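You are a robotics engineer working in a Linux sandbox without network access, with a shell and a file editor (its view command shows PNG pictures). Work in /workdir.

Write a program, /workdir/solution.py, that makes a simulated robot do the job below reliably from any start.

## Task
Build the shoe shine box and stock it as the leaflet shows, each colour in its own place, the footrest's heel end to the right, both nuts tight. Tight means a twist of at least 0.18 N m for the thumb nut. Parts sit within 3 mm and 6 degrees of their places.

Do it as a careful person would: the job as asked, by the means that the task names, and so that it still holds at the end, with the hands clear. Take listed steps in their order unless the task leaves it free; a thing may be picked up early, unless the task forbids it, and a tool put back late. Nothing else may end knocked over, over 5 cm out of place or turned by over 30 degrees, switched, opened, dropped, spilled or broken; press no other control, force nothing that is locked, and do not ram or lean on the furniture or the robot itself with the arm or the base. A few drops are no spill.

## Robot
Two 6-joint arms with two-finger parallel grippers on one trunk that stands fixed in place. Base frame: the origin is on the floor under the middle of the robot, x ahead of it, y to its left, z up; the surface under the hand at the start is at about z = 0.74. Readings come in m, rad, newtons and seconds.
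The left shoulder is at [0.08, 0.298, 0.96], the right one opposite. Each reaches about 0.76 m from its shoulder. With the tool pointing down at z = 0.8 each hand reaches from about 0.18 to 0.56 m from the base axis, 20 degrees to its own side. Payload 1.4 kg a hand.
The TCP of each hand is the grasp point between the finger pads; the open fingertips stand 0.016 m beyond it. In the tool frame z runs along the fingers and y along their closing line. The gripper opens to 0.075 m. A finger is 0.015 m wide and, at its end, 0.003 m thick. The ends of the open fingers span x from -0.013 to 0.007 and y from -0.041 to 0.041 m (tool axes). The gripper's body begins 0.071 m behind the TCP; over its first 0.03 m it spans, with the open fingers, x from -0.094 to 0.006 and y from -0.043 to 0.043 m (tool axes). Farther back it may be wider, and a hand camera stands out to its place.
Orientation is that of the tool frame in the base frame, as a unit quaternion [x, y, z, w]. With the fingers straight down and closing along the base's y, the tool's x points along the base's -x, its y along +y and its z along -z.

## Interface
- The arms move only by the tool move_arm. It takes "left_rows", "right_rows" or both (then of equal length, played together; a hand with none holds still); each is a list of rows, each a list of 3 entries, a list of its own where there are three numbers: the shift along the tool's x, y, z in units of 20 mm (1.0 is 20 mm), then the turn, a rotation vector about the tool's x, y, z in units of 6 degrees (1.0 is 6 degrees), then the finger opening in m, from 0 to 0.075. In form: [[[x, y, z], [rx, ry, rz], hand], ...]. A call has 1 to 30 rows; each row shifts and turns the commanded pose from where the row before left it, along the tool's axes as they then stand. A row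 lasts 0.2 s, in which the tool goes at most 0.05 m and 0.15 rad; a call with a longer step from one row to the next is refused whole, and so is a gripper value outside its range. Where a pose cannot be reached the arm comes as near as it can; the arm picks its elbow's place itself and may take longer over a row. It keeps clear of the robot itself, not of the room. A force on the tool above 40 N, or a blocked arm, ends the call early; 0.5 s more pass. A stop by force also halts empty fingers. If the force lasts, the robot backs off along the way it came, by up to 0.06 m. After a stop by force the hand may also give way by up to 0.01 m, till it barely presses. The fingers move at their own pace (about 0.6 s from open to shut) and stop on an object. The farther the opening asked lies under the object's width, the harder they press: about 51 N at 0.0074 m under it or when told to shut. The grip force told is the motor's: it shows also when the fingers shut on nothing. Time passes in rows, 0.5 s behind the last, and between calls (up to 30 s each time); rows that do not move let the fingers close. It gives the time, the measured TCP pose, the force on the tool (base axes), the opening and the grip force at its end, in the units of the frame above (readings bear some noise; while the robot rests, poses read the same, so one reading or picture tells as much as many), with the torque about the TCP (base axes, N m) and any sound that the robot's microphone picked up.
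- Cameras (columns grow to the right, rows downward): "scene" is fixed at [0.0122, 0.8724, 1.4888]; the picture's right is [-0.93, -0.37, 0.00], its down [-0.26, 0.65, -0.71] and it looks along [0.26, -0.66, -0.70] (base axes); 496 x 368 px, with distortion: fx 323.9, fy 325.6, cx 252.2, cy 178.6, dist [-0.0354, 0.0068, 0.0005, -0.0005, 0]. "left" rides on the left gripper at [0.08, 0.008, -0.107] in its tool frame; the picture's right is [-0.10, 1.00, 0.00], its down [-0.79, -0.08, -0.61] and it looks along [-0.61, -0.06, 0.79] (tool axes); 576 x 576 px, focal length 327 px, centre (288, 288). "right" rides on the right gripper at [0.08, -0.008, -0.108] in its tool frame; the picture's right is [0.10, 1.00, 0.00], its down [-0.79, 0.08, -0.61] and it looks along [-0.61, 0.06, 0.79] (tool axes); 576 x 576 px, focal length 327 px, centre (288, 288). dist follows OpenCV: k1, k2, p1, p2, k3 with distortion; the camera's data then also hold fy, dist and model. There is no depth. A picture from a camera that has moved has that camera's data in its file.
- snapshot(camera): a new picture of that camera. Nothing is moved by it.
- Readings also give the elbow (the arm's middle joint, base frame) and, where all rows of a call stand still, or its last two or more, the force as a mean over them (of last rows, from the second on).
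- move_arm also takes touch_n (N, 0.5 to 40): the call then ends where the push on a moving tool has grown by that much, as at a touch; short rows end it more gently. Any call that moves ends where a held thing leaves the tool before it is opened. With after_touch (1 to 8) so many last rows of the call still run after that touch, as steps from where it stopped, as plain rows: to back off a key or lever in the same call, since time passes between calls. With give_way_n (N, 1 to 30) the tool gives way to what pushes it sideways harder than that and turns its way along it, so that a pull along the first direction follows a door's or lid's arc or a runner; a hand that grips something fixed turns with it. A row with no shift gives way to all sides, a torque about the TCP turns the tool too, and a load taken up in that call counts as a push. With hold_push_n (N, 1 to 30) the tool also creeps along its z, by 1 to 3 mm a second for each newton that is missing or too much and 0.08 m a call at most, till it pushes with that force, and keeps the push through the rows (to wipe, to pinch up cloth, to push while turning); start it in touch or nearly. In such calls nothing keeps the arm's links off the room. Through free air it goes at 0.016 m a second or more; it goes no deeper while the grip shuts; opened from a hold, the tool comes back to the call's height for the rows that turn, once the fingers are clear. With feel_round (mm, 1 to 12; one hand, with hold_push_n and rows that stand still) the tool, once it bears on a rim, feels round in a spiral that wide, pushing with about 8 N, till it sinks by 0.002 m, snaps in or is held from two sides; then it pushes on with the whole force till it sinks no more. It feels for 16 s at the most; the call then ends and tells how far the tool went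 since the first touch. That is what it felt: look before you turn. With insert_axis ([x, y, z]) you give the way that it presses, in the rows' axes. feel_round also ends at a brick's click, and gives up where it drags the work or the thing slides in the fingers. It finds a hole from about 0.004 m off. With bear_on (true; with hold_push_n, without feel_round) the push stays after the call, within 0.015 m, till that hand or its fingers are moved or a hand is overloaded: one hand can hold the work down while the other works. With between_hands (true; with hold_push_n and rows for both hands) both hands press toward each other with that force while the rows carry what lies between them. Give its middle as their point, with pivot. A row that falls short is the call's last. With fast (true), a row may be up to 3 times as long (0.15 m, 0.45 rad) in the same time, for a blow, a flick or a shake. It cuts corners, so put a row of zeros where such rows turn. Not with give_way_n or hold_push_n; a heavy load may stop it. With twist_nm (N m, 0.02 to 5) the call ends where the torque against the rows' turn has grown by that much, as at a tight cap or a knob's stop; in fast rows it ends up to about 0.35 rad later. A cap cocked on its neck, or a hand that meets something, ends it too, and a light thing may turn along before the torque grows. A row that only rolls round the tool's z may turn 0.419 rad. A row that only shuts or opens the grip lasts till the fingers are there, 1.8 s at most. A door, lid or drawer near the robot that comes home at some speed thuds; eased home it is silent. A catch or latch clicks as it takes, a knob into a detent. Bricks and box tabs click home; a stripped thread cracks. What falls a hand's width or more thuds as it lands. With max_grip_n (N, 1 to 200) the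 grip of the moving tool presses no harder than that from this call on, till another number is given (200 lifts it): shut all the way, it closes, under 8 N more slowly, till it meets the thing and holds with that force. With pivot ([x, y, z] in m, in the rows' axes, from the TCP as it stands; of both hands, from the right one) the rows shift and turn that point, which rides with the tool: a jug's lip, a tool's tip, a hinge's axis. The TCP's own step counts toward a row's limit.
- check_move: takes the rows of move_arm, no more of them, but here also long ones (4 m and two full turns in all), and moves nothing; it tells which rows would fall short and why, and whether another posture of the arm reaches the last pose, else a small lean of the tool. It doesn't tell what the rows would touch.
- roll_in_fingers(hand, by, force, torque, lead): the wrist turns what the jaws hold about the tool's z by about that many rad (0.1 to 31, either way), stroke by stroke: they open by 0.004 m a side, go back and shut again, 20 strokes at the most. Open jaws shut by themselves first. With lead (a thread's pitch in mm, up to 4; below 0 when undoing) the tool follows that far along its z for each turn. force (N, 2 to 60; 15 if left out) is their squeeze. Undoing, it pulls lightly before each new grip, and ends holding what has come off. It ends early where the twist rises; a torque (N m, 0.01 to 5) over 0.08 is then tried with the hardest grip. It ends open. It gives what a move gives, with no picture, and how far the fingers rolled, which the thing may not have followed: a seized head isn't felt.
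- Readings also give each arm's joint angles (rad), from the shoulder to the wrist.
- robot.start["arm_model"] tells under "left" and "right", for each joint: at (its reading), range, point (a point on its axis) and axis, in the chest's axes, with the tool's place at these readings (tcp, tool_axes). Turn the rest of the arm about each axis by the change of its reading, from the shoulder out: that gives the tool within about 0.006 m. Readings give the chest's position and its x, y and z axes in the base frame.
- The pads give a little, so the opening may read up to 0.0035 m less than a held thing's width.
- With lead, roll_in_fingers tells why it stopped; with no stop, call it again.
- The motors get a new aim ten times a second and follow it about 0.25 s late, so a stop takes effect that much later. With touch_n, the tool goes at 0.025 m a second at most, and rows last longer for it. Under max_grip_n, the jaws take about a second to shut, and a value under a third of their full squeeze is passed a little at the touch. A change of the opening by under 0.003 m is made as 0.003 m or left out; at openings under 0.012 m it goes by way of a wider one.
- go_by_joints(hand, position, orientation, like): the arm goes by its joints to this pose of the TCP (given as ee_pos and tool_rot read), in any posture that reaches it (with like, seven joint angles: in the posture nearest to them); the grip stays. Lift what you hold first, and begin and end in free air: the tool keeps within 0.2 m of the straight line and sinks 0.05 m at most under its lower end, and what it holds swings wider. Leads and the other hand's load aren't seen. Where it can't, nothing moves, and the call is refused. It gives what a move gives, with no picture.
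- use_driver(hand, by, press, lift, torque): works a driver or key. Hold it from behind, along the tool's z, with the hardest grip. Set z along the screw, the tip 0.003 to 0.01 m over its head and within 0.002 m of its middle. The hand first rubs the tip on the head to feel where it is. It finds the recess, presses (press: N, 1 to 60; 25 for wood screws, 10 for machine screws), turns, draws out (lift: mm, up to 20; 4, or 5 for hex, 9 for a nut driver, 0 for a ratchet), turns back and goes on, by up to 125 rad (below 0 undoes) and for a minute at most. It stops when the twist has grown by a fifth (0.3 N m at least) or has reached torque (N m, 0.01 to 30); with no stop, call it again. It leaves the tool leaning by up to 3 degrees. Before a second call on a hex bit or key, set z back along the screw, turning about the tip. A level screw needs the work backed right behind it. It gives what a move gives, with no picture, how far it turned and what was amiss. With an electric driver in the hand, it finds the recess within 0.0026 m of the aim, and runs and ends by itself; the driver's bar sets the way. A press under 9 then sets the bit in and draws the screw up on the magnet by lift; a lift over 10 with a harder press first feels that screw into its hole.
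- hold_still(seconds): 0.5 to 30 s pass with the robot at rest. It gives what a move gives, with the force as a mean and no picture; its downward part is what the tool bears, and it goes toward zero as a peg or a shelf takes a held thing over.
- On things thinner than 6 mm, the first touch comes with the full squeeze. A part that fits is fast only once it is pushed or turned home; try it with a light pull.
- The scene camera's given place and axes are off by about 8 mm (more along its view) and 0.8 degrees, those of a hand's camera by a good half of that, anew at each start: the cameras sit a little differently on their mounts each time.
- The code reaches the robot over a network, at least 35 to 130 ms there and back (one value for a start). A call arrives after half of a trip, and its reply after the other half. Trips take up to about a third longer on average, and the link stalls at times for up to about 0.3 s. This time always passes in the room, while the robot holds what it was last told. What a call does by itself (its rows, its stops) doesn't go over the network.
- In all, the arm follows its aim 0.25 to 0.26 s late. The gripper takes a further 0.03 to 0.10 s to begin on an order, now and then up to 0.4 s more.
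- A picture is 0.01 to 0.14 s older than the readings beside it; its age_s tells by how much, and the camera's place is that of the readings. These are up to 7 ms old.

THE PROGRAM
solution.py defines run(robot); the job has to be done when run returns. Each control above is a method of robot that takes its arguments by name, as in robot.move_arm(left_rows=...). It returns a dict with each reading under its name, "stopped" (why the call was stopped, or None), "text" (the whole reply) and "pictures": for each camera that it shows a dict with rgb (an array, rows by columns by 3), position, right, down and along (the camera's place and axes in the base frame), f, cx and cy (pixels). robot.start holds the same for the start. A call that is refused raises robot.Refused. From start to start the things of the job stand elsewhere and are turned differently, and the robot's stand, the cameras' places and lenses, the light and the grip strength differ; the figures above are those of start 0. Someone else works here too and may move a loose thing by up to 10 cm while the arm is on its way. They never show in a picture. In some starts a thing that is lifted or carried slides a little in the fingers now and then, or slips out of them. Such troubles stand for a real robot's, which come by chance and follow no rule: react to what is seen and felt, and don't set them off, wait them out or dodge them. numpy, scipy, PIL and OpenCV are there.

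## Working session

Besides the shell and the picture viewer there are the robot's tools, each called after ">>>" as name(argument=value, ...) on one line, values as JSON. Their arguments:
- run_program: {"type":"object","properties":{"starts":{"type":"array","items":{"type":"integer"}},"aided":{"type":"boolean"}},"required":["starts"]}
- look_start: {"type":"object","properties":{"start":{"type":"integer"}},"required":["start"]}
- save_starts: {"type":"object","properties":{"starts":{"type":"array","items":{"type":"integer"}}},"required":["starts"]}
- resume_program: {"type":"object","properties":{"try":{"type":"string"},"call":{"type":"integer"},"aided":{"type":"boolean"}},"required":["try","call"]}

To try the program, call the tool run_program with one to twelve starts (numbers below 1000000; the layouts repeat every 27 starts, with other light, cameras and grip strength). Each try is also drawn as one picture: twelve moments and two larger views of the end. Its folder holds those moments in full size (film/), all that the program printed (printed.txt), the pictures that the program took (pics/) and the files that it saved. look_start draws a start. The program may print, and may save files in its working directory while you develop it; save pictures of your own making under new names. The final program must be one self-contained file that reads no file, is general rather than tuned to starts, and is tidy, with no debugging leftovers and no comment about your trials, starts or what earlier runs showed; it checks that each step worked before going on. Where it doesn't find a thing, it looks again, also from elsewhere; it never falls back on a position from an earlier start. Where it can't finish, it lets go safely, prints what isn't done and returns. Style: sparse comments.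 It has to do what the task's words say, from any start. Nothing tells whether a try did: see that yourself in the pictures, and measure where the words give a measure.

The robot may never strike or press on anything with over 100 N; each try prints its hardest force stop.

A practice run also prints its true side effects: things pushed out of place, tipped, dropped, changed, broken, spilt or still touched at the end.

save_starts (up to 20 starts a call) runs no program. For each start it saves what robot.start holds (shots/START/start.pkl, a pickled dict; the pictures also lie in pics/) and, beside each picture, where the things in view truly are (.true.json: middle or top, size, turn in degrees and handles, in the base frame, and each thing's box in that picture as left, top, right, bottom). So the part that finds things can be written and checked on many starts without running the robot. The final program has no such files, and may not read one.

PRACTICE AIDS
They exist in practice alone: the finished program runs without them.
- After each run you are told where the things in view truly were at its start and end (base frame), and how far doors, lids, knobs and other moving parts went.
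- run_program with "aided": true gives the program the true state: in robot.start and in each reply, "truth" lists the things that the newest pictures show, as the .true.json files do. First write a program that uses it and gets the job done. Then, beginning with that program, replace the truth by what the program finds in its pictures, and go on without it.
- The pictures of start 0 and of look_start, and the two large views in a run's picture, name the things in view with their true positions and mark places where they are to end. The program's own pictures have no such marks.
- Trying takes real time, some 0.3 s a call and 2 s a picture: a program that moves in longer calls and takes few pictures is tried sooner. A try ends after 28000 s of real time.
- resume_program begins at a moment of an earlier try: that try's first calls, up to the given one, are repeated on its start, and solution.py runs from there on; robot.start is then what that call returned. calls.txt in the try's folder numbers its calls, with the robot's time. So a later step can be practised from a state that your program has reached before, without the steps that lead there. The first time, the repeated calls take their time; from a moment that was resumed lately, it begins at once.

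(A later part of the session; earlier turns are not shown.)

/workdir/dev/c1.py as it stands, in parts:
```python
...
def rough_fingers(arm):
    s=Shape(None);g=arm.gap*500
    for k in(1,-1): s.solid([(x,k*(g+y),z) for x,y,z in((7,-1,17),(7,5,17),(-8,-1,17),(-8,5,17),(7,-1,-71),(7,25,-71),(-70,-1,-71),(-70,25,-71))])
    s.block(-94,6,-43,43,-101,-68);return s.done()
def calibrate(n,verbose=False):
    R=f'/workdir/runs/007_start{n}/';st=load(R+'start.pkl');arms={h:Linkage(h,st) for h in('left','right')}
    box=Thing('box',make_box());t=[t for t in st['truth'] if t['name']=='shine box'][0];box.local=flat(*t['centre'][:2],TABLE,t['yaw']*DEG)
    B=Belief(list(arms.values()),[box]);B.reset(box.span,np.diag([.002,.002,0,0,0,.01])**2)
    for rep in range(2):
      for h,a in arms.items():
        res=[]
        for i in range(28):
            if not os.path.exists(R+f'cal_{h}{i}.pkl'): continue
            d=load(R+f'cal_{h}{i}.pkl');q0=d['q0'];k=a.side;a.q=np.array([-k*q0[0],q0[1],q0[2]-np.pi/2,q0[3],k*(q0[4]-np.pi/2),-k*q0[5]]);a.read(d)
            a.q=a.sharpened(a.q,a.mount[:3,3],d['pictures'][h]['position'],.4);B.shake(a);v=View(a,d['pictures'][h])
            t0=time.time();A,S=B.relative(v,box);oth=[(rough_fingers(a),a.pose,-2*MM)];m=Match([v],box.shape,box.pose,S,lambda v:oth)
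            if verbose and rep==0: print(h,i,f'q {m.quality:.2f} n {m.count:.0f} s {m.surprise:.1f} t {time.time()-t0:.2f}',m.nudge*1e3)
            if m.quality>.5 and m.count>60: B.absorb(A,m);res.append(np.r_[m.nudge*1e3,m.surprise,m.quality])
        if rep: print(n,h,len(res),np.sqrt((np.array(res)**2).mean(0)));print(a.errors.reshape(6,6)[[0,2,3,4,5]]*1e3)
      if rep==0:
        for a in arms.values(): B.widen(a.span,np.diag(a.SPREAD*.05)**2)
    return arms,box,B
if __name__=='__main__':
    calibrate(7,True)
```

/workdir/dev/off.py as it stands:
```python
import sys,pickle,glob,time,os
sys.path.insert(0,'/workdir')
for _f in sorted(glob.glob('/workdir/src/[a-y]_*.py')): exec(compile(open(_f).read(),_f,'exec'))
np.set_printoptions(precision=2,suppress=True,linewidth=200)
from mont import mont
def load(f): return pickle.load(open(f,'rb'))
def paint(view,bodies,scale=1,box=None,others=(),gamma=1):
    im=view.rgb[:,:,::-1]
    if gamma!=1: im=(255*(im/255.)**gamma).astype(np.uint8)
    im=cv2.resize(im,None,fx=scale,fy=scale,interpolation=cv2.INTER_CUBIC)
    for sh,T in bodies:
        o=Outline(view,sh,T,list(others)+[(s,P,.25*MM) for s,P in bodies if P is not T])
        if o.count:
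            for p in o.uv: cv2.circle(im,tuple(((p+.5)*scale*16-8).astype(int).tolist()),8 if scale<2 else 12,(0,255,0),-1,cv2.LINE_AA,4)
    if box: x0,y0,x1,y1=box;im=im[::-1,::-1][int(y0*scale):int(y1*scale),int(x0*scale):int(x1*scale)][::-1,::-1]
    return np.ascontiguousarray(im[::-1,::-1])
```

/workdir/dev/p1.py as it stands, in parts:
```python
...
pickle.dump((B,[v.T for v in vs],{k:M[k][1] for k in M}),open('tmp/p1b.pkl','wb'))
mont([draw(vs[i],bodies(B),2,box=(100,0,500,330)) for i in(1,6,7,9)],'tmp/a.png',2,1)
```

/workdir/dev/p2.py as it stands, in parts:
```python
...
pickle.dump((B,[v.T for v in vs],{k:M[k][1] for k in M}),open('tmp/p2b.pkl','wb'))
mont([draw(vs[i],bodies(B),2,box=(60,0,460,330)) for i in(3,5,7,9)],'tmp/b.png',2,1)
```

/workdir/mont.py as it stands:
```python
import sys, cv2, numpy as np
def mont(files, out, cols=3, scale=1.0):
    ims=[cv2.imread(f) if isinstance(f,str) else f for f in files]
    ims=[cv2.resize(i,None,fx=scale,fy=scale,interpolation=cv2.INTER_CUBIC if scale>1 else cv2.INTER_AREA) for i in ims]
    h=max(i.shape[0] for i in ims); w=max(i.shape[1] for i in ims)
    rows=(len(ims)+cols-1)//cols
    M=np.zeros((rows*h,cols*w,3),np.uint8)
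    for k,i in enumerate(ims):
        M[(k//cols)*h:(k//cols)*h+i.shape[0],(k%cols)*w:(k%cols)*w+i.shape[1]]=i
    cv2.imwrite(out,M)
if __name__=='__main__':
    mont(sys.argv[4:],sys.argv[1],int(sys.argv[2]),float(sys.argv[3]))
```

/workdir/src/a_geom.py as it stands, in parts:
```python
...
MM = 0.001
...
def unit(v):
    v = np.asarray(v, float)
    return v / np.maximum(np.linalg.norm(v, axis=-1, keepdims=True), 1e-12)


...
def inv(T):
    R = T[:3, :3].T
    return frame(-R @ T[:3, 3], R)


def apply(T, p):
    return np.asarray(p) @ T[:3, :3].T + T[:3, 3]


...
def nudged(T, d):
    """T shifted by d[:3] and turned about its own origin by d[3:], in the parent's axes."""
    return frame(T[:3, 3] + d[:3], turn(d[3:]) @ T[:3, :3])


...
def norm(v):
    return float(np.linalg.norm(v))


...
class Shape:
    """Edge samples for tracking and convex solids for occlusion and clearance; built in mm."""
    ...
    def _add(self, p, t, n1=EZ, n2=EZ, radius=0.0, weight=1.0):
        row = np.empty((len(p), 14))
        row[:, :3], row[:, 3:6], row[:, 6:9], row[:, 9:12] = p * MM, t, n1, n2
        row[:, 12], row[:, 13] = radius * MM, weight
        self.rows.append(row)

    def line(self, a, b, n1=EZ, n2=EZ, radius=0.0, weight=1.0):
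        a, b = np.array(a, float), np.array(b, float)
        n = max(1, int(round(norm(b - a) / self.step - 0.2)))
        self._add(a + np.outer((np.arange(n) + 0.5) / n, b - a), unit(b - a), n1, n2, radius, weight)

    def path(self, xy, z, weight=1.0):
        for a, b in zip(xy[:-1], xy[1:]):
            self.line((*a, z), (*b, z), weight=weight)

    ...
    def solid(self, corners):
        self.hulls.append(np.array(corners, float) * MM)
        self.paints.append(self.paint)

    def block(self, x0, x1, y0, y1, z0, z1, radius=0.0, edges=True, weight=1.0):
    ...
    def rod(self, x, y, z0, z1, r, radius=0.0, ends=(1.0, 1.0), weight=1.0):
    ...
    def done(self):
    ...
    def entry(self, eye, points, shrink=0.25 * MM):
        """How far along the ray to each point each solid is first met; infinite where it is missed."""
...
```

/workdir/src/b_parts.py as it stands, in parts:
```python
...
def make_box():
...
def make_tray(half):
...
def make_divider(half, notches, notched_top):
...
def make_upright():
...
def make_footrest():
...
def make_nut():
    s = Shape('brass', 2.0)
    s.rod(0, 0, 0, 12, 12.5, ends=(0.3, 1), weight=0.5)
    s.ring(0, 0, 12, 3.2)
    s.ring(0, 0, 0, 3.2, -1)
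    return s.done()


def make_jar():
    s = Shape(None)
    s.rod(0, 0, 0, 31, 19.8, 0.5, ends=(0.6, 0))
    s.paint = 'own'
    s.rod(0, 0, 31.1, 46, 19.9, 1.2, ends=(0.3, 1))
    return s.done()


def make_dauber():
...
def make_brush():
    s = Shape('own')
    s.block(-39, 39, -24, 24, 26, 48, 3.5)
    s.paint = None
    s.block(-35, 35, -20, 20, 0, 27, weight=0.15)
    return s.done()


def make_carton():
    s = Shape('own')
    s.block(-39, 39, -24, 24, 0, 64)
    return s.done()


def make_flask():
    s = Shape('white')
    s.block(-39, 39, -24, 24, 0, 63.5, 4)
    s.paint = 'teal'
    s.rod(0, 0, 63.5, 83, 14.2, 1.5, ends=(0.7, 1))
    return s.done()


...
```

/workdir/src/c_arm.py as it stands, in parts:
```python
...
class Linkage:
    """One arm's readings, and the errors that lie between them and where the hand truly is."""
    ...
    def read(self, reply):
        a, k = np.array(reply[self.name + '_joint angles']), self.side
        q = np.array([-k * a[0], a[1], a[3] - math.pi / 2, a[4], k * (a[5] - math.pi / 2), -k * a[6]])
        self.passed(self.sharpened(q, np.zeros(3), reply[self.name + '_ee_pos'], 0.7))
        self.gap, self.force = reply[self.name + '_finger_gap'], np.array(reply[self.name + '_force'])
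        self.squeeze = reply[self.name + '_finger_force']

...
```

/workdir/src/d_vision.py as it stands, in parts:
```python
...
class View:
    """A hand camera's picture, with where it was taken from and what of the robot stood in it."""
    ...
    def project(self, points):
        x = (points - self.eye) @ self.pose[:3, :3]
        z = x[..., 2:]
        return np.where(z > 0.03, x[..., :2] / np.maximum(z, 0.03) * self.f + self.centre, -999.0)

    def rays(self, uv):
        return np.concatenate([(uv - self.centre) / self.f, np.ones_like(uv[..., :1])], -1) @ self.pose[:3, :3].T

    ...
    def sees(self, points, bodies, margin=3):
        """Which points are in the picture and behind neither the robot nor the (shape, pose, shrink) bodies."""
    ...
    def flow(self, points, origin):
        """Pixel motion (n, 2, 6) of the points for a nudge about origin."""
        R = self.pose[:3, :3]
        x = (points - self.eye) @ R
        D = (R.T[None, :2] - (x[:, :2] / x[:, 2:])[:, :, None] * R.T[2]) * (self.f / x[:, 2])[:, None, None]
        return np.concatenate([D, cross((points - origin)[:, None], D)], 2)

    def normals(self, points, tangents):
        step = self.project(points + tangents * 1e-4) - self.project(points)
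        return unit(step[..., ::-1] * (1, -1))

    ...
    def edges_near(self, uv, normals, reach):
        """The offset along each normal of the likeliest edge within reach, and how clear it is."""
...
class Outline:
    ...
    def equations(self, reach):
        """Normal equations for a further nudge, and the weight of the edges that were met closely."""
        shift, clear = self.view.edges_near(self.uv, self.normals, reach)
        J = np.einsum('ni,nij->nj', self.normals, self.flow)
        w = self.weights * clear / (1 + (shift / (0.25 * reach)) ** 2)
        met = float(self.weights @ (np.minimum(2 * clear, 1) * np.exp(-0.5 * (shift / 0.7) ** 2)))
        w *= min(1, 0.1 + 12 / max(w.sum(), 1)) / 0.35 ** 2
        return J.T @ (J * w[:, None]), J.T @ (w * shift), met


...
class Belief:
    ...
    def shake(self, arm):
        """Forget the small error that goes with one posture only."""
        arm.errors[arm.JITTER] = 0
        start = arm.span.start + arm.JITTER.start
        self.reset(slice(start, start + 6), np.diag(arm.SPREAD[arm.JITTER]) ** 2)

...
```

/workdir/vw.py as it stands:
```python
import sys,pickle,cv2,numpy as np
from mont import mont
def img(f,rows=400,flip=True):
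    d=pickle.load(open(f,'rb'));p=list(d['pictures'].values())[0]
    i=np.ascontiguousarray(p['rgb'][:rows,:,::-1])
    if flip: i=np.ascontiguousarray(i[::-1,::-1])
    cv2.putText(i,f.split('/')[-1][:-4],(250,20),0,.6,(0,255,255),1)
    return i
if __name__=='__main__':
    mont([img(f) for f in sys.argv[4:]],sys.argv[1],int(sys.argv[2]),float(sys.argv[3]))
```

```bash
cd /workdir; export OMP_NUM_THREADS=1 OPENBLAS_NUM_THREADS=1; cat > dev/c2.py <<'E'
exec(open('/workdir/dev/c1.py').read().split("if __name__")[0])
if not os.path.exists('tmp/c7.pkl'):
    arms,box,B=calibrate(7);pickle.dump({h:(a.errors,a.mount) for h,a in arms.items()},open('tmp/c7.pkl','wb'))
st=load('runs/007_start7/start.pkl');arms={h:Linkage(h,st) for h in('left','right')}
for h,(e,m) in load('tmp/c7.pkl').items(): arms[h].errors=e;e[6:12]=0
Z=[16,6,-6,-20,-35,-48,-60]
P=dict(zt=16,f0=6,f1=5,y0=0,y1=1.5,zb=-68)
for i,(b,t) in enumerate(zip([-3,-11,-20,-31,-46,-62,-90],[2,3.5,6,10,14,18,21])): P[f'b{i}']=b;P[f't{i}']=t;P[f'u{i}']=t*.8
def finger(P,gap,k):
    s=Shape(None);zs=[P['zt']]+Z[1:];R=[]
    for i,z in enumerate(zs):
        a=(16-z)/76;f=P['f0']*(1-a)+P['f1']*a;y=gap+P['y0']*(1-a)+P['y1']*a
        R.append(np.array([(f,y,z),(f,y+P[f't{i}'],z),(P[f'b{i}'],y+P[f'u{i}'],z),(P[f'b{i}'],y,z)])*[1,k,1])
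    R.append(R[-1]*[1,1,0]+[0,0,P['zb']])
    def ln(a,b,n): s._add(a+np.outer((np.arange(n)+.5)/n,b-a),unit(b-a))
    for j in range(4): ln(R[0][j],R[0][(j+1)%4],4 if j%2 else 2)
    for a,b in zip(R[:-1],R[1:]):
        s.solid(np.vstack([a,b]))
        for j in range(4): ln(a[j],b[j],6)
    for j in range(4): ln(R[-1][j],R[-1][(j+1)%4],6)
    return s.done()
vs=[]
for f in sorted(glob.glob('runs/009_start7/own*.pkl'))+[f'runs/009_start7/oth{i}.pkl' for i in range(12)]:
    d=load(f);[a.read(d) for a in arms.values()];h=d['hand'];v=View(arms[h],d['pictures'][h]);v.own='own' in f;t=arms[h if v.own else 'left'];v.tool=t.pose;v.g=t.gap*500;v.grp=('left','right').index(h) if v.own else 2+len([x for x in vs if not x.own]);vs.append(v)
    v.mask=[] if v.own else [(rough_fingers(arms[h]),arms[h].pose,-2*MM)]
keys=list(P);P0=dict(P);ng=14;D=np.zeros((ng,6))
for L in(8,7,6,5,4,4,3,3,3,2.5,2.5,2,2):
    n=len(keys)+6*ng;H=np.zeros((n,n));g=np.zeros(n);cache={}
    for v in vs:
        T=v.tool@nudged(np.eye(4),D[v.grp])
        for k in(1,-1):
            key=(round(v.g,1),k)
            if key not in cache: s0=finger(P,v.g,k);cache[key]=s0,np.stack([(finger({**P,q:P[q]+.01},v.g,k).edges[:,:3]-s0.edges[:,:3])/.01 for q in keys],-1)
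            s0,dP=cache[key];X=apply(T,s0.edges[:,:3]);ok=v.sees(X,[(s0,T,.25*MM),(finger(P,v.g,-k),T,0)]+v.mask)
            if v.own: ok&=s0.edges[:,2]>-.045
            if not ok.any(): continue
            X=X[ok];N=v.normals(X,s0.edges[ok,3:6]@T[:3,:3].T);sh,cl=v.edges_near(v.project(X),N,L);F=np.einsum('ni,nij->nj',N,v.flow(X,T[:3,3]))@np.kron(np.eye(2),T[:3,:3])
            J=np.zeros((len(X),n));J[:,:len(keys)]=np.einsum('ni,nij->nj',F[:,:3],dP[ok]);J[:,len(keys)+6*v.grp:][:,:6]=F
            w=cl**2/(1+(sh/(.25*L))**2)*(.3 if v.own else 1);H+=J.T@(J*w[:,None]);g+=J.T@(w*sh)
    W=np.r_[[.1]*len(keys),np.tile([1/.0007**2]*3+[1/.003**2]*3,ng)];x=np.r_[[P[q]-P0[q] for q in keys],D.ravel()]
    d=np.linalg.solve(H+np.diag(W),g-W*x)
    for i,q in enumerate(keys): P[q]+=d[i]
    D+=d[len(keys):].reshape(-1,6)
print({q:round(float(x),1) for q,x in P.items()});print(D[:5]*1e3)
ims=[]
for i in(1,10): v=vs[i];T=v.tool@nudged(np.eye(4),D[v.grp]);ims.append(paint(v,[(finger(P,v.g,k),T) for k in(1,-1)],2.6,(120,0,450,200),gamma=.6))
mont(ims,'tmp/b.png',2,1);ims=[]
for i in(14,16,17,19,20,21,22,23): v=vs[i];T=v.tool@nudged(np.eye(4),D[v.grp]);y=0 if i<20 else 90;ims.append(paint(v,[(finger(P,v.g,k),T) for k in(1,-1)],2.6,(210,y,385,y+130),gamma=.6))
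mont(ims,'tmp/a.png',4,1);mont(['tmp/b.png','tmp/a.png'],'tmp/a.png',1,1)
pickle.dump((vs,D),open('tmp/fingerviews.pkl','wb'))
E
time python3 dev/c2.py
```

```text
7 left 28 [0.49 0.43 0.43 0.84 1.1  0.88 2.14 0.94]
[[ 24.77   7.94  -4.1   51.63 -62.11  -4.08]
 [ -2.58  -0.81   0.14   0.2   -0.83  -1.17]
 [  0.     0.8   -0.56   7.08  18.51   0.  ]
 [  9.27   1.86  -2.96   1.88 -15.18   0.  ]
 [ -4.76  -0.31   1.57  -4.51  -3.33   1.07]]
7 right 28 [ 0.83  0.55  0.66  0.89  1.17  1.09 11.68  0.94]
[[  0.02  -7.53  -1.11 -56.01  -7.77 -49.55]
 [ -2.48  -0.66  -0.21  -0.68  -1.06  -0.54]
 [  0.     1.54   1.3    5.09  19.24   0.  ]
 [-11.93   3.69  -0.36   1.84 -14.3    0.  ]
 [  7.15  -3.73 -11.83   4.32  -4.15  -7.58]]
{'zt': 15.4, 'f0': 5.7, 'f1': 5.9, 'y0': -0.5, 'y1': 3.7, 'zb': -69.0, 'b0': -4.9, 't0': 3.2, 'u0': 3.5, 'b1': -14.1, 't1': 4.5, 'u1': 4.6, 'b2': -24.9, 't2': 5.7, 'u2': 5.8, 'b3': -37.5, 't3': 9.4, 'u3': 9.1, 'b4': -50.4, 't4': 15.0, 'u4': 15.9, 'b5': -70.4, 't5': 19.7, 'u5': 21.1, 'b6': -92.6, 't6': 20.8, 'u6': 15.4}
[[ 0.6  -0.18  0.42 -0.03 -0.18  0.41]
 [ 0.03 -0.94 -0.61  0.28 -0.04 -4.45]
 [ 0.07  0.02 -0.24 -1.07  1.11 -1.49]
 [ 0.18  0.51 -0.63 -1.31  0.59 -0.2 ]
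 [-0.72  0.07 -0.29  0.21 -0.7  -0.99]]
real	0m24.484s
user	0m24.022s
sys	0m0.443s
```

View /workdir/tmp/a.png

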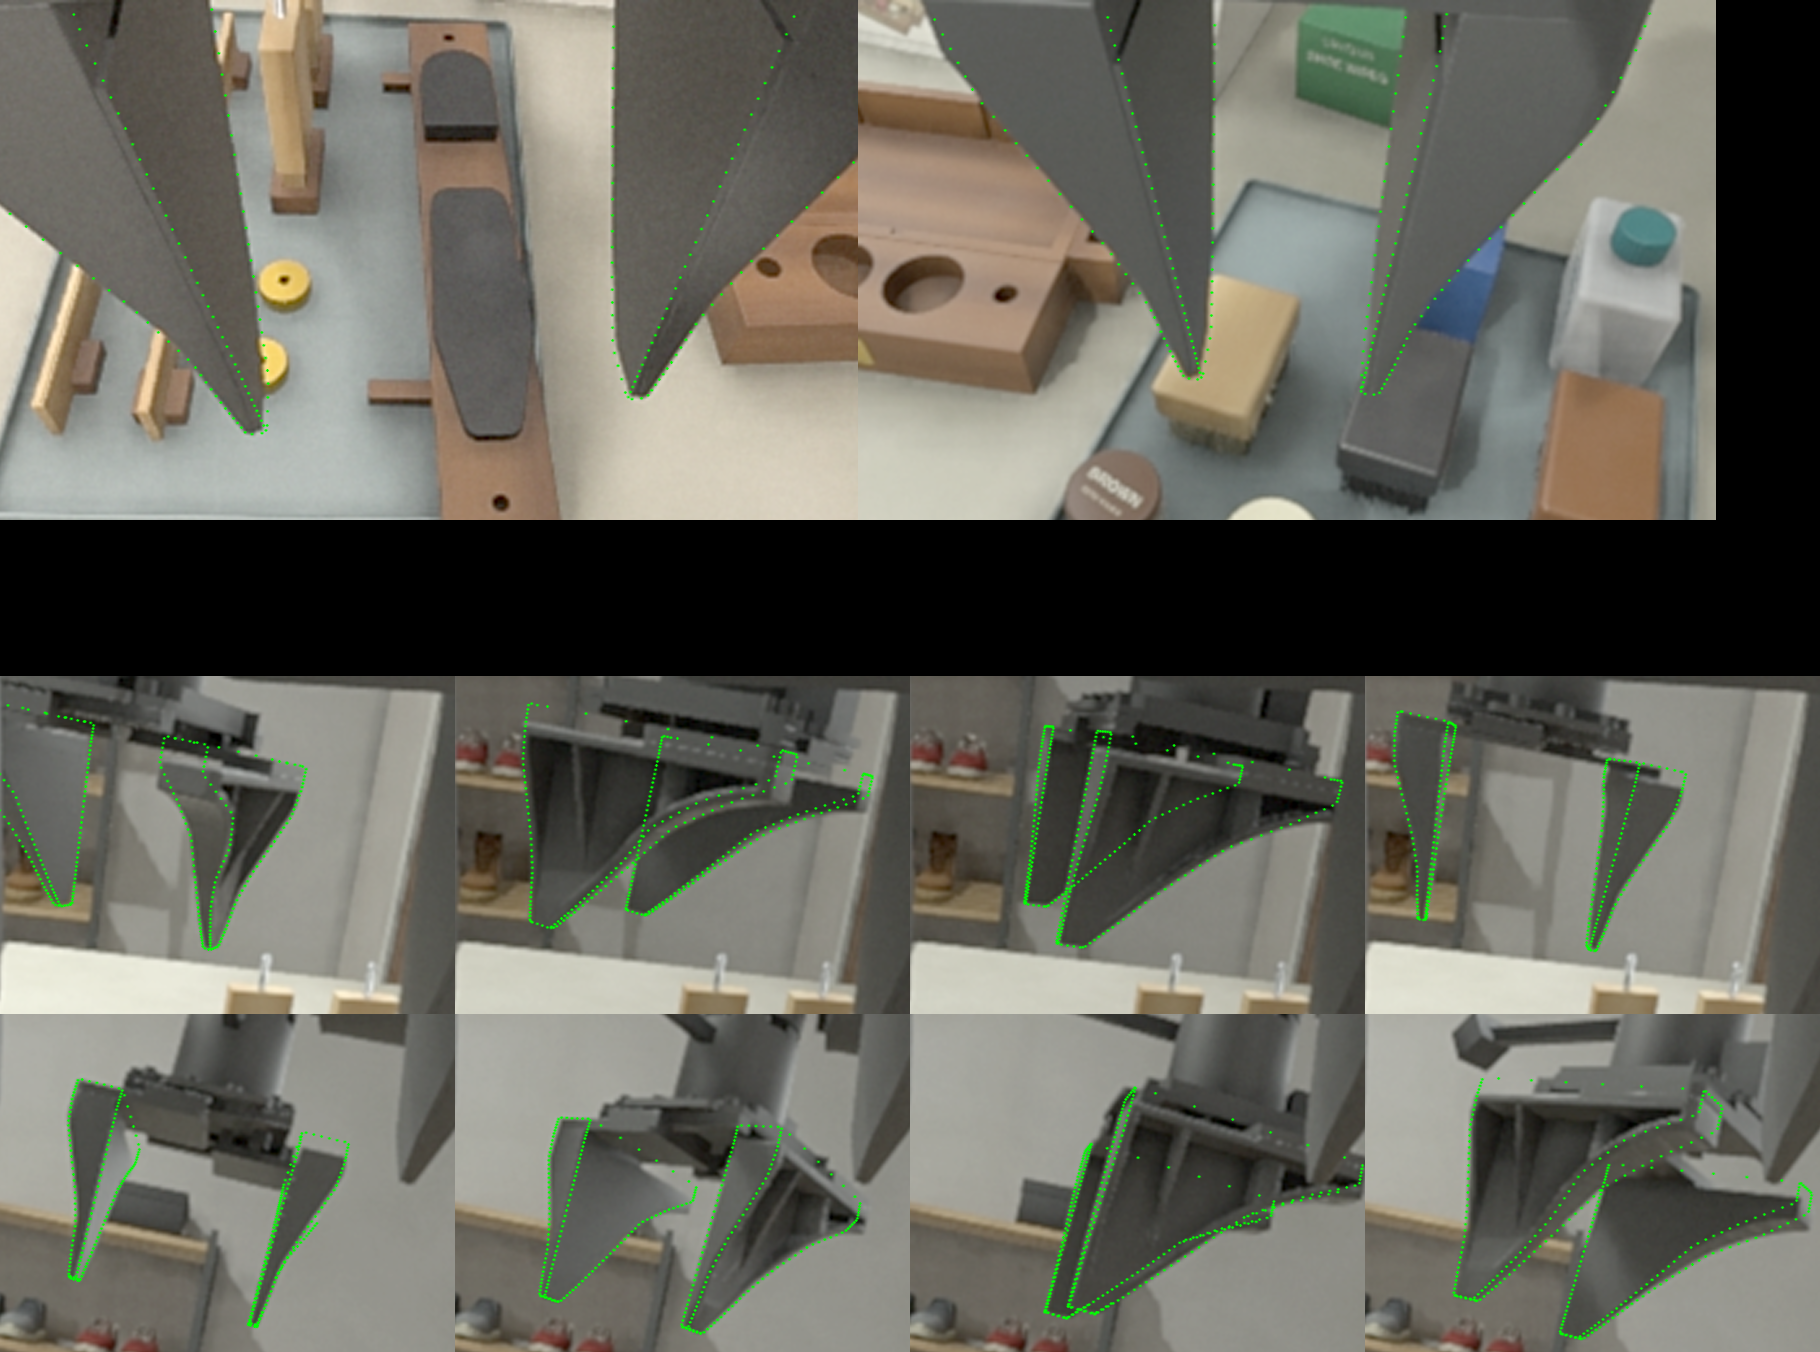

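```bash
cd /workdir; export OMP_NUM_THREADS=1 OPENBLAS_NUM_THREADS=1; cat >> src/b_parts.py <<'E'


# ---------------------------------------------------------------- the hand

# Sections of a finger: z, x of its back edge, y of its inner face and of its outer face.
FINGER = ((15.4, -4.9, -0.5, 2.7), (6, -14.1, 0.05, 4.55), (-6, -24.9, 0.7, 6.4), (-20, -37.5, 1.5, 10.9),
          (-35, -50.4, 2.3, 17.3), (-48, -70.4, 3.0, 22.7), (-57, -93, 3.5, 24.5), (-67, -93, 3.7, 24.5))
FINGER_FRONT, TIP = 5.8, 15.5 * MM


def finger_rings(gap, side):
    return [np.array([(x, side * (gap * 500 + y), z) for x, y in
                      ((FINGER_FRONT, inner), (FINGER_FRONT, outer), (back, outer), (back, inner))])
            for z, back, inner, outer in FINGER]


def make_hand(gap):
    s = Shape(None)
    for side in (1, -1):
        rings = finger_rings(gap, side)
        for i, j in ((0, 2), (2, 4), (4, 5), (5, 7)):
            s.solid(np.vstack(rings[i:j + 1]))
        for a, b in zip(rings[:4], rings[1:5]):
            s.line(a[1], b[1])
            s.line(a[3], b[3])
        s.line(rings[0][0], rings[0][1], weight=2)
    s.block(-94, 6, -43, 43, -95, -64, edges=False)
    s.rod(-44, 0, -215, -95, 32, ends=(0, 0), weight=0)
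    return s.done()
E
cat > /tmp/t.py <<'E'
exec(open('/workdir/dev/off.py').read())
for n in(7,9,12):
  for h in('left','right'):
    out=[]
    for i in range(12):
        rgb=load(f'runs/007_start{n}/cal_{h}{i}.pkl')['pictures'][h]['rgb'];L=LINEAR[rgb[:400:4,::4]].reshape(-1,3)+.002;l=np.log(L);c=np.c_[l[:,0]-l[:,1],l[:,2]-l[:,1]];m=(np.abs(c[:,0]-.1)<.35)&(np.abs(c[:,1]+.15)<.45)&(L[:,1]>.15)
        out.append(np.r_[np.median(c[m],0),np.median(L[m,1]),LINEAR[rgb[480:540,200:380]].mean(),LINEAR[rgb].mean(),(rgb/255.).mean()])
    print(n,h);print(np.array(out).T.round(3)[:6]*100)
E
python3 /tmp/t.py; python3 vw.py tmp/a.png 3 1 runs/007_start9/ov_left{0,2,3}.pkl runs/007_start12/ov_left{2,3}.pkl runs/007_start7/ov_right3.pkl
```

```text
7 left
[[ 13.4  13.9  14.3  14.4  14.   13.3  13.8  13.8  14.1  13.5  13.9  14. ]
 [-28.  -34.1 -33.9 -34.1 -34.4 -32.6 -32.5 -34.1 -35.1 -30.9 -32.5 -34.8]
 [ 26.5  30.4  26.9  33.6  29.5  30.   26.5  30.   32.2  29.5  30.9  26.9]
 [  2.9   3.7   2.    2.7   2.5   1.6   3.1   2.6   3.1   2.9   2.9   3. ]
 [ 12.7  14.9  11.9  15.   14.3  14.1  13.7  15.4  15.3  15.2  14.4  13.7]
 [ 33.   36.2  32.5  35.9  35.6  34.5  34.8  36.7  36.7  36.6  34.9  34.4]]
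7 right
[[  1.4   1.4   1.2   1.3   1.1   1.2   1.2   1.1   1.2   1.5   0.    1.1]
 [-23.5 -23.6 -24.8 -26.5 -27.8 -26.6 -27.2 -26.  -27.7 -21.3 -26.8 -27. ]
 [ 32.7  29.5  38.6  34.1  47.2  39.6  40.7  42.8  39.1  30.4  42.8  43.9]
 [  2.5   2.1   2.4   1.9   1.8   2.    1.    1.9   0.7   2.3   2.5   1.7]
 [ 14.5  13.3  17.4  13.5  18.8  13.8  16.6  18.   14.6  13.5  16.1  17.3]
 [ 35.2  34.7  38.3  34.5  39.5  34.3  37.4  39.   35.3  33.9  37.1  38.3]]
9 left
[[ 10.7  10.3  10.5  11.1  11.2  10.5  11.1  11.   10.1  11.4  10.5  10.4]
 [-19.3 -22.  -22.9 -22.9 -24.4 -20.3 -21.7 -22.3 -21.4 -22.8 -22.1 -21.1]
 [ 31.8  29.5  35.1  38.1  28.2  34.6  34.1  37.1  32.2  32.7  35.1  37.1]
 [  2.9   3.3   4.7   5.3   3.3   1.5   1.4   2.2   4.    1.8   4.3   1.7]
 [ 16.7  12.7  18.6  19.6  11.9  14.5  15.5  19.6  16.2  17.4  16.9  16.3]
 [ 38.5  34.2  41.2  42.4  33.6  34.7  36.6  41.5  38.3  38.9  39.   36.8]]
9 right
[[  1.4   1.1   0.    0.    1.2   0.    0.    0.    0.    0.    0.    0. ]
 [-17.5 -14.7 -15.6 -16.  -14.4 -14.  -15.1 -14.4 -15.3 -15.8 -14.3 -15.6]
 [ 30.4  35.6  29.5  34.1  27.4  35.1  30.4  37.6  39.1  32.7  35.1  30.9]
 [  3.7   2.4   1.8   2.5   2.4   2.3   2.3   2.9   1.9   1.8   2.9   1.8]
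 [ 15.7  19.6  13.8  17.8  16.   19.7  15.9  19.8  14.2  14.4  17.6  15.8]
 [ 38.   40.9  34.5  39.7  37.6  41.5  37.3  41.5  34.4  35.2  38.9  36.6]]
12 left
[[  8.3   8.8   8.6   9.1   8.5   8.5   8.9   8.8   9.1   8.6   8.6   8.1]
 [-10.1 -15.7 -15.2 -15.6 -15.5 -13.7 -14.5 -17.8 -11.8 -12.9 -12.5 -10.9]
 [ 37.1  32.7  41.7  40.7  33.2  39.6  41.2  41.2  45.   42.8  41.7  35.6]
 [  3.8   3.8   4.2   2.6   3.1   4.6   4.9   4.1   4.2   5.3   4.6   2.7]
 [ 19.5  16.7  22.8  20.8  17.9  21.9  21.8  23.1  23.2  21.9  23.4  21.4]
 [ 40.8  38.4  43.9  41.7  38.9  43.7  44.   44.7  44.4  43.   44.6  42.7]]
12 right
[[  3.7   3.6   3.7   4.2   3.6   3.9   3.7   3.5   3.5   3.5   4.2   3.6]
 [-12.4 -15.4 -13.6 -15.4 -15.4 -14.8 -16.  -15.6 -15.7 -15.9 -16.5 -15.2]
 [ 46.7  43.9  47.8  50.7  52.5  40.1  51.3  55.   61.4  62.7  45.5  45. ]
 [  4.7   4.5   2.7   5.1   4.4   4.3   2.5   1.8   2.1   2.2   3.1   1.8]
 [ 22.   22.3  21.4  25.2  24.5  19.7  27.1  24.8  26.4  25.5  22.4  22.3]
 [ 42.6  43.9  41.8  46.4  45.4  41.6  47.9  45.3  46.4  45.5  43.9  42.8]]
```

View /workdir/tmp/a.png

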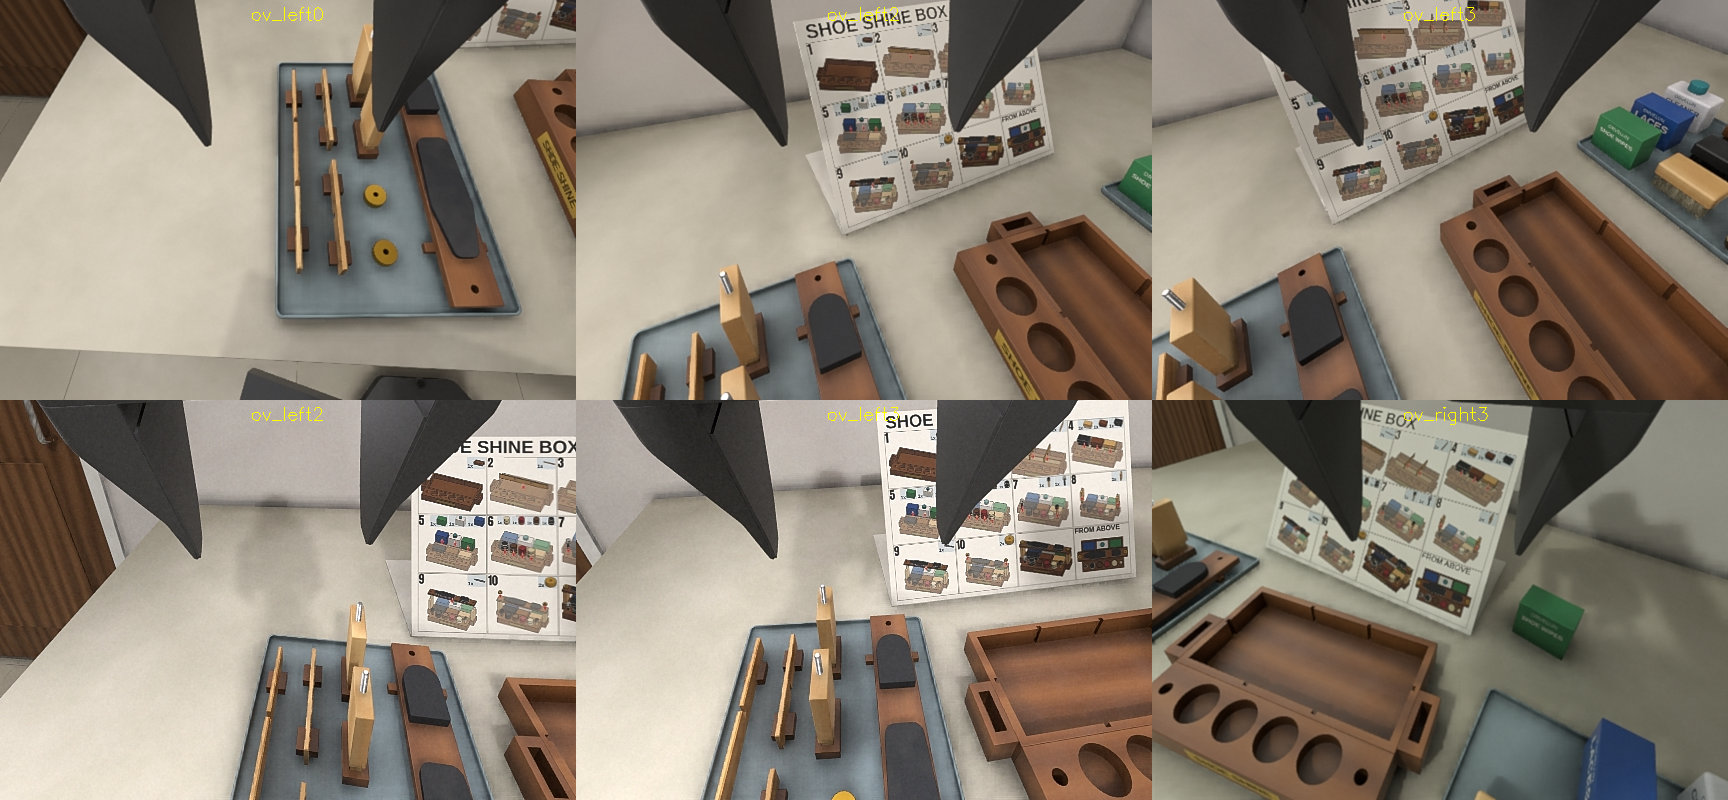

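```bash
cd /workdir; export OMP_NUM_THREADS=1 OPENBLAS_NUM_THREADS=1; cat > /tmp/t.py <<'E'
exec(open('/workdir/dev/c1.py').read().split("if __name__")[0])
SH=dict(box=make_box(),jar=make_jar(),dauber=make_dauber(),brush=make_brush(),carton=make_carton(),bottle=make_flask(),rtray=make_tray(138.3),ltray=make_tray(123),long=make_divider(134.5,(-44.5,44.5),True),short=make_divider(61.5,(0,),False),upright=make_upright(),foot=make_footrest(),nut=make_nut())
st=load('shots/0/start.pkl')
for f,pre,idx,h in(('tmp/p1b.pkl','lt',(0,1,2,3,4,5,6,7,8,9,10,12),'left'),('tmp/p2b.pkl','rt',range(11),'right')):
    B,Ts,_=load(f);B=[(k,T) for k,T in B if k in SH];a=Linkage(h,st);S={};tab=[]
    for i,T in zip(idx,Ts):
        d=load(f'runs/005_start0/{pre}{i}.pkl');v=View(a,d['pictures'][h]);v.pose=T
        uv=np.mgrid[4:572:3,4:220:3].reshape(2,-1).T.astype(float);X=v.eye+v.rays(uv);best=np.full(len(uv),np.inf);lab=np.array(['table']*len(uv),object)
        for j,(k,P) in enumerate(B):
            I=inv(P);e=SH[k].entry(apply(I,v.eye),apply(I,X));m=e.min(0)<best;best[m]=e.min(0)[m];lab[m]=[f'{k}{j}:{SH[k].paints[s]}' for s in e.argmin(0)[m]]
        c=v.light[uv[:,1].astype(int),uv[:,0].astype(int)]
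        for l in set(lab): S.setdefault(l,[]).append(c[lab==l])
    w=np.median(np.vstack(S['table']),0);print(w)
    for l in sorted(S):
        c=np.vstack(S[l])/w;lum=c.mean(1);o=np.argsort(lum);n=len(o);print(l,n,*[np.median(c[o[int(p*n):int((p+.1)*n)+1]],0).round(3).tolist() for p in(.1,.45,.7,.88)])
arms,box,B=calibrate(9)
a=arms['left']
def view(f):
    d=load(f);a.read(d);B.shake(a);return View(a,d['pictures']['left'])
v=view('runs/007_start9/ov_left2.pkl');ray=lambda v,u,w:v.rays(np.array([575.-u,399.-w]))
hit=lambda v,u,w,z:v.eye+ray(v,u,w)*(z-v.eye[2])/ray(v,u,w)[2]
p0,p1=hit(v,846-576,234,.741),hit(v,1054-576,152,.741);ex=unit(p1-p0);r=ray(v,793-576,21);top=v.eye+r*((p0-v.eye)@ex)/(r@ex);print(p0,p1,norm(p1-p0),top,norm(top-p0),unit(top-p0),hit(v,805-576,154,.741))
ey=unit(top-p0);g=np.mgrid[340:-20:-1,-20:440]*MM;X=p0+g[1][...,None]*ex+g[0][...,None]*ey
ims=[cv2.resize(cv2.remap(u.rgb[:,:,::-1],u.project(X).astype(np.float32),None,cv2.INTER_CUBIC),None,fx=2,fy=2) for u in(v,view('runs/007_start9/ov_left3.pkl'))]
mont(ims,'tmp/a.png',2,1)
E
python3 /tmp/t.py
```

```text
[0.6  0.62 0.53]
box0:walnut 7281 [0.12600000202655792, 0.061000000685453415, 0.03400000184774399] [0.2639999985694885, 0.1289999932050705, 0.07999999821186066] [0.43799999356269836, 0.21799999475479126, 0.14300000667572021] [0.5879999995231628, 0.29899999499320984, 0.1850000023841858]
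foot6:black 11635 [0.057999998331069946, 0.06400000303983688, 0.0820000022649765] [0.10499999672174454, 0.11599999666213989, 0.14900000393390656] [0.11999999731779099, 0.13300000131130219, 0.1720000058412552] [0.14399999380111694, 0.1589999943971634, 0.2029999941587448]
foot6:walnut 9294 [0.18700000643730164, 0.10999999940395355, 0.08100000023841858] [0.4309999942779541, 0.22499999403953552, 0.15000000596046448] [0.621999979019165, 0.34299999475479126, 0.23000000417232513] [0.8550000190734863, 0.5130000114440918, 0.4000000059604645]
long1:beech 4732 [0.20800000429153442, 0.10899999737739563, 0.04600000008940697] [0.37700000405311584, 0.18700000643730164, 0.07100000232458115] [0.6100000143051147, 0.3269999921321869, 0.14000000059604645] [1.475000023841858, 1.1080000400543213, 0.7039999961853027]
ltray9:tray 58307 [0.16599999368190765, 0.20200000703334808, 0.24300000071525574] [0.33500000834465027, 0.43700000643730164, 0.5429999828338623] [0.4819999933242798, 0.6169999837875366, 0.7699999809265137] [0.7120000123977661, 0.9150000214576721, 1.1469999551773071]
nut7:brass 1142 [0.23199999332427979, 0.16699999570846558, 0.02800000086426735] [0.8309999704360962, 0.5429999828338623, 0.06700000166893005] [1.1799999475479126, 0.7739999890327454, 0.10300000011920929] [1.6640000343322754, 1.5809999704360962, 0.48899999260902405]
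nut8:brass 1060 [0.23899999260902405, 0.17299999296665192, 0.03500000014901161] [0.8429999947547913, 0.5329999923706055, 0.06199999898672104] [1.222000002861023, 0.7910000085830688, 0.10300000011920929] [1.6510000228881836, 1.5360000133514404, 0.7739999890327454]
short2:beech 3389 [0.15199999511241913, 0.08900000154972076, 0.04399999976158142] [0.2370000034570694, 0.13699999451637268, 0.06700000166893005] [0.699999988079071, 0.4429999887943268, 0.2280000001192093] [1.5839999914169312, 1.3079999685287476, 0.8479999899864197]
short3:beech 1494 [0.20200000703334808, 0.10000000149011612, 0.04100000113248825] [0.5090000033378601, 0.2639999985694885, 0.10700000077486038] [1.4800000190734863, 1.1950000524520874, 0.8080000281333923] [1.6640000343322754, 1.590000033378601, 1.3389999866485596]
table 55025 [0.42899999022483826, 0.43799999356269836, 0.4399999976158142] [1.0010000467300415, 1.0, 0.9980000257492065] [1.3200000524520874, 1.312000036239624, 1.343000054359436] [1.5540000200271606, 1.5470000505447388, 1.628000020980835]
upright4:None 150 [0.28600001335144043, 0.29499998688697815, 0.33399999141693115] [0.515999972820282, 0.5220000147819519, 0.6150000095367432] [0.6579999923706055, 0.6759999990463257, 0.8080000281333923] [1.3830000162124634, 1.3380000591278076, 1.565999984741211]
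upright4:beech 6578 [0.28600001335144043, 0.16599999368190765, 0.07599999755620956] [0.42800000309944153, 0.2549999952316284, 0.11999999731779099] [0.8389999866485596, 0.5799999833106995, 0.3310000002384186] [1.6519999504089355, 1.371999979019165, 0.8849999904632568]
upright5:None 162 [0.31299999356269836, 0.3059999942779541, 0.3700000047683716] [0.6899999976158142, 0.7200000286102295, 0.8669999837875366] [1.284999966621399, 1.281999945640564, 1.5360000133514404] [1.6009999513626099, 1.5420000553131104, 1.7929999828338623]
upright5:beech 3911 [0.3499999940395355, 0.20200000703334808, 0.0949999988079071] [0.5139999985694885, 0.3059999942779541, 0.14000000059604645] [0.7620000243186951, 0.4970000088214874, 0.26499998569488525] [1.659999966621399, 1.468999981880188, 0.9399999976158142]
[0.41 0.42 0.36]
bottle12:teal 1013 [0.04800000041723251, 0.20999999344348907, 0.27000001072883606] [0.16300000250339508, 0.6330000162124634, 0.8370000123977661] [0.21199999749660492, 0.7129999995231628, 0.9419999718666077] [0.17499999701976776, 0.8009999990463257, 1.0770000219345093]
bottle12:white 4795 [0.6209999918937683, 0.6620000004768372, 0.8320000171661377] [1.1610000133514404, 1.2339999675750732, 1.5499999523162842] [1.7990000247955322, 1.840999960899353, 2.253000020980835] [2.058000087738037, 2.065999984741211, 2.509999990463257]
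box0:walnut 6646 [0.09300000220537186, 0.04899999871850014, 0.028999999165534973] [0.3400000035762787, 0.20399999618530273, 0.16699999570846558] [1.184000015258789, 0.7710000276565552, 0.6489999890327454] [1.4040000438690186, 0.9179999828338623, 0.8059999942779541]
brush7:None 879 [0.0020000000949949026, 0.0020000000949949026, 0.003000000026077032] [0.006000000052154064, 0.007000000216066837, 0.009999999776482582] [0.027000000700354576, 0.03500000014901161, 0.04600000008940697] [0.0949999988079071, 0.12600000202655792, 0.1599999964237213]
brush7:own 6420 [0.06300000101327896, 0.06599999964237213, 0.0820000022649765] [0.14399999380111694, 0.1509999930858612, 0.1860000044107437] [0.2619999945163727, 0.2770000100135803, 0.3440000116825104] [0.38999998569488525, 0.42899999022483826, 0.5360000133514404]
brush8:None 189 [0.04100000113248825, 0.020999999716877937, 0.01600000075995922] [0.06499999761581421, 0.057999998331069946, 0.06599999964237213] [0.09799999743700027, 0.10899999737739563, 0.13899999856948853] [0.26600000262260437, 0.19699999690055847, 0.23600000143051147]
brush8:own 4847 [0.4729999899864197, 0.19900000095367432, 0.08900000154972076] [0.7269999980926514, 0.32499998807907104, 0.19499999284744263] [0.7639999985694885, 0.40700000524520874, 0.30399999022483826] [0.8259999752044678, 0.49900001287460327, 0.4169999957084656]
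brush9:None 971 [0.03799999877810478, 0.03700000047683716, 0.028999999165534973] [0.06599999964237213, 0.06300000101327896, 0.04899999871850014] [0.09600000083446503, 0.09200000017881393, 0.07199999690055847] [0.210999995470047, 0.18199999630451202, 0.1379999965429306]
brush9:own 4706 [0.5299999713897705, 0.3630000054836273, 0.19900000095367432] [2.177000045776367, 1.5859999656677246, 0.9509999752044678] [2.3519999980926514, 1.812000036239624, 1.1460000276565552] [2.4210000038146973, 2.0759999752044678, 1.4989999532699585]
carton10:own 5239 [0.04100000113248825, 0.16899999976158142, 0.10000000149011612] [0.0989999994635582, 0.37299999594688416, 0.20600000023841858] [0.3440000116825104, 1.1390000581741333, 0.6899999976158142] [0.4729999899864197, 1.3270000219345093, 0.8659999966621399]
carton11:own 105 [0.01899999938905239, 0.03799999877810478, 0.11599999666213989] [0.027000000700354576, 0.0560000017285347, 0.17299999296665192] [0.03400000184774399, 0.07100000232458115, 0.22100000083446503] [0.041999999433755875, 0.08399999886751175, 0.24799999594688416]
dauber5:bristle 423 [0.017000000923871994, 0.01899999938905239, 0.02199999988079071] [0.03099999949336052, 0.03400000184774399, 0.041999999433755875] [0.041999999433755875, 0.04600000008940697, 0.057999998331069946] [0.06199999898672104, 0.07500000298023224, 0.09399999678134918]
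dauber5:own 324 [0.032999999821186066, 0.023000000044703484, 0.02500000037252903] [0.0560000017285347, 0.05700000002980232, 0.06599999964237213] [0.19599999487400055, 0.11800000071525574, 0.09300000220537186] [0.4869999885559082, 0.2409999966621399, 0.15700000524520874]
dauber6:bristle 862 [0.4129999876022339, 0.37599998712539673, 0.2840000092983246] [0.6840000152587891, 0.6480000019073486, 0.5320000052452087] [0.8629999756813049, 0.8190000057220459, 0.6729999780654907] [1.0640000104904175, 1.0099999904632568, 0.859000027179718]
dauber6:own 581 [0.2809999883174896, 0.16500000655651093, 0.09799999743700027] [0.4830000102519989, 0.29899999499320984, 0.1589999943971634] [0.6669999957084656, 0.4519999921321869, 0.26499998569488525] [0.968999981880188, 0.6620000004768372, 0.36800000071525574]
jar1:None 782 [0.026000000536441803, 0.03500000014901161, 0.04399999976158142] [0.06800000369548798, 0.08699999749660492, 0.10899999737739563] [0.16200000047683716, 0.19499999284744263, 0.21899999678134918] [0.503000020980835, 0.4869999885559082, 0.38100001215934753]
jar1:own 1792 [0.039000000804662704, 0.03799999877810478, 0.0430000014603138] [0.1080000028014183, 0.11299999803304672, 0.13600000739097595] [0.1589999943971634, 0.16899999976158142, 0.20399999618530273] [0.7599999904632568, 0.7630000114440918, 0.8429999947547913]
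jar2:None 357 [0.04100000113248825, 0.029999999329447746, 0.027000000700354576] [0.08399999886751175, 0.0729999989271164, 0.06700000166893005] [0.14300000667572021, 0.13699999451637268, 0.12399999797344208] [0.24500000476837158, 0.23399999737739563, 0.2709999978542328]
jar2:own 889 [0.11699999868869781, 0.06700000166893005, 0.0560000017285347] [0.847000002861023, 0.6460000276565552, 0.6549999713897705] [1.0800000429153442, 0.8880000114440918, 0.9390000104904175] [1.5299999713897705, 1.3450000286102295, 1.4559999704360962]
jar3:None 426 [0.20800000429153442, 0.07500000298023224, 0.09000000357627869] [0.367000013589859, 0.09399999678134918, 0.12099999934434891] [0.38199999928474426, 0.25600001215934753, 0.25699999928474426] [0.5429999828338623, 0.41100001335144043, 0.36899998784065247]
jar3:own 1399 [0.5210000276565552, 0.06400000303983688, 0.08500000089406967] [1.1679999828338623, 0.16899999976158142, 0.2280000001192093] [1.6339999437332153, 0.7739999890327454, 0.949999988079071] [2.184000015258789, 1.7300000190734863, 2.1649999618530273]
jar4:None 588 [0.18700000643730164, 0.18400000035762787, 0.1509999930858612] [0.289000004529953, 0.29499998688697815, 0.24799999594688416] [0.3619999885559082, 0.37299999594688416, 0.3230000138282776] [0.5329999923706055, 0.5479999780654907, 0.5070000290870667]
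jar4:own 1613 [1.312999963760376, 1.2949999570846558, 1.190999984741211] [2.263000011444092, 2.2090001106262207, 2.1500000953674316] [2.305999994277954, 2.2750000953674316, 2.4609999656677246] [2.421999931335449, 2.377000093460083, 2.609999895095825]
rtray13:tray 55211 [0.1899999976158142, 0.2370000034570694, 0.29600000381469727] [0.4000000059604645, 0.5270000100135803, 0.6740000247955322] [0.5519999861717224, 0.7200000286102295, 0.9179999828338623] [0.7260000109672546, 0.9359999895095825, 1.1979999542236328]
table 49423 [0.5659999847412109, 0.5830000042915344, 0.5920000076293945] [1.0010000467300415, 1.0, 0.9980000257492065] [1.25600004196167, 1.2619999647140503, 1.2760000228881836] [1.784000039100647, 1.7979999780654907, 1.8420000076293945]
9 left 28 [0.49 0.4  0.32 0.87 1.06 0.76 1.81 0.93]
[[  3.2    1.77  -1.28  42.99  -6.18 -18.61]
 [ -2.9   -0.91   0.01   0.2   -1.23  -0.92]
 [  0.     0.75  -0.15   6.48  12.05   0.  ]
 [  8.31   0.39  -3.42   8.06 -11.52   0.  ]
 [  5.36   3.33  -1.28   3.3    4.84  -2.84]]
9 right 28 [0.7  0.71 0.41 0.95 1.06 1.59 5.58 0.92]
[[  6.37   6.3   10.66  15.74 -25.34 -36.66]
 [ -2.02  -1.08  -0.04  -0.55  -1.15  -1.13]
 [  0.     0.76  -2.2    6.32  13.06   0.  ]
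 [  3.29   1.6    0.94   2.8   -7.74   0.  ]
 [  1.23  -3.08  -2.08  -0.46   2.27  -1.  ]]
[0.65 0.29 0.74] [ 0.79 -0.1   0.74] 0.4201963003273204 [0.81 0.35 1.  ] 0.30881044040427497 [0.51 0.19 0.84] [0.83 0.36 0.74]
```

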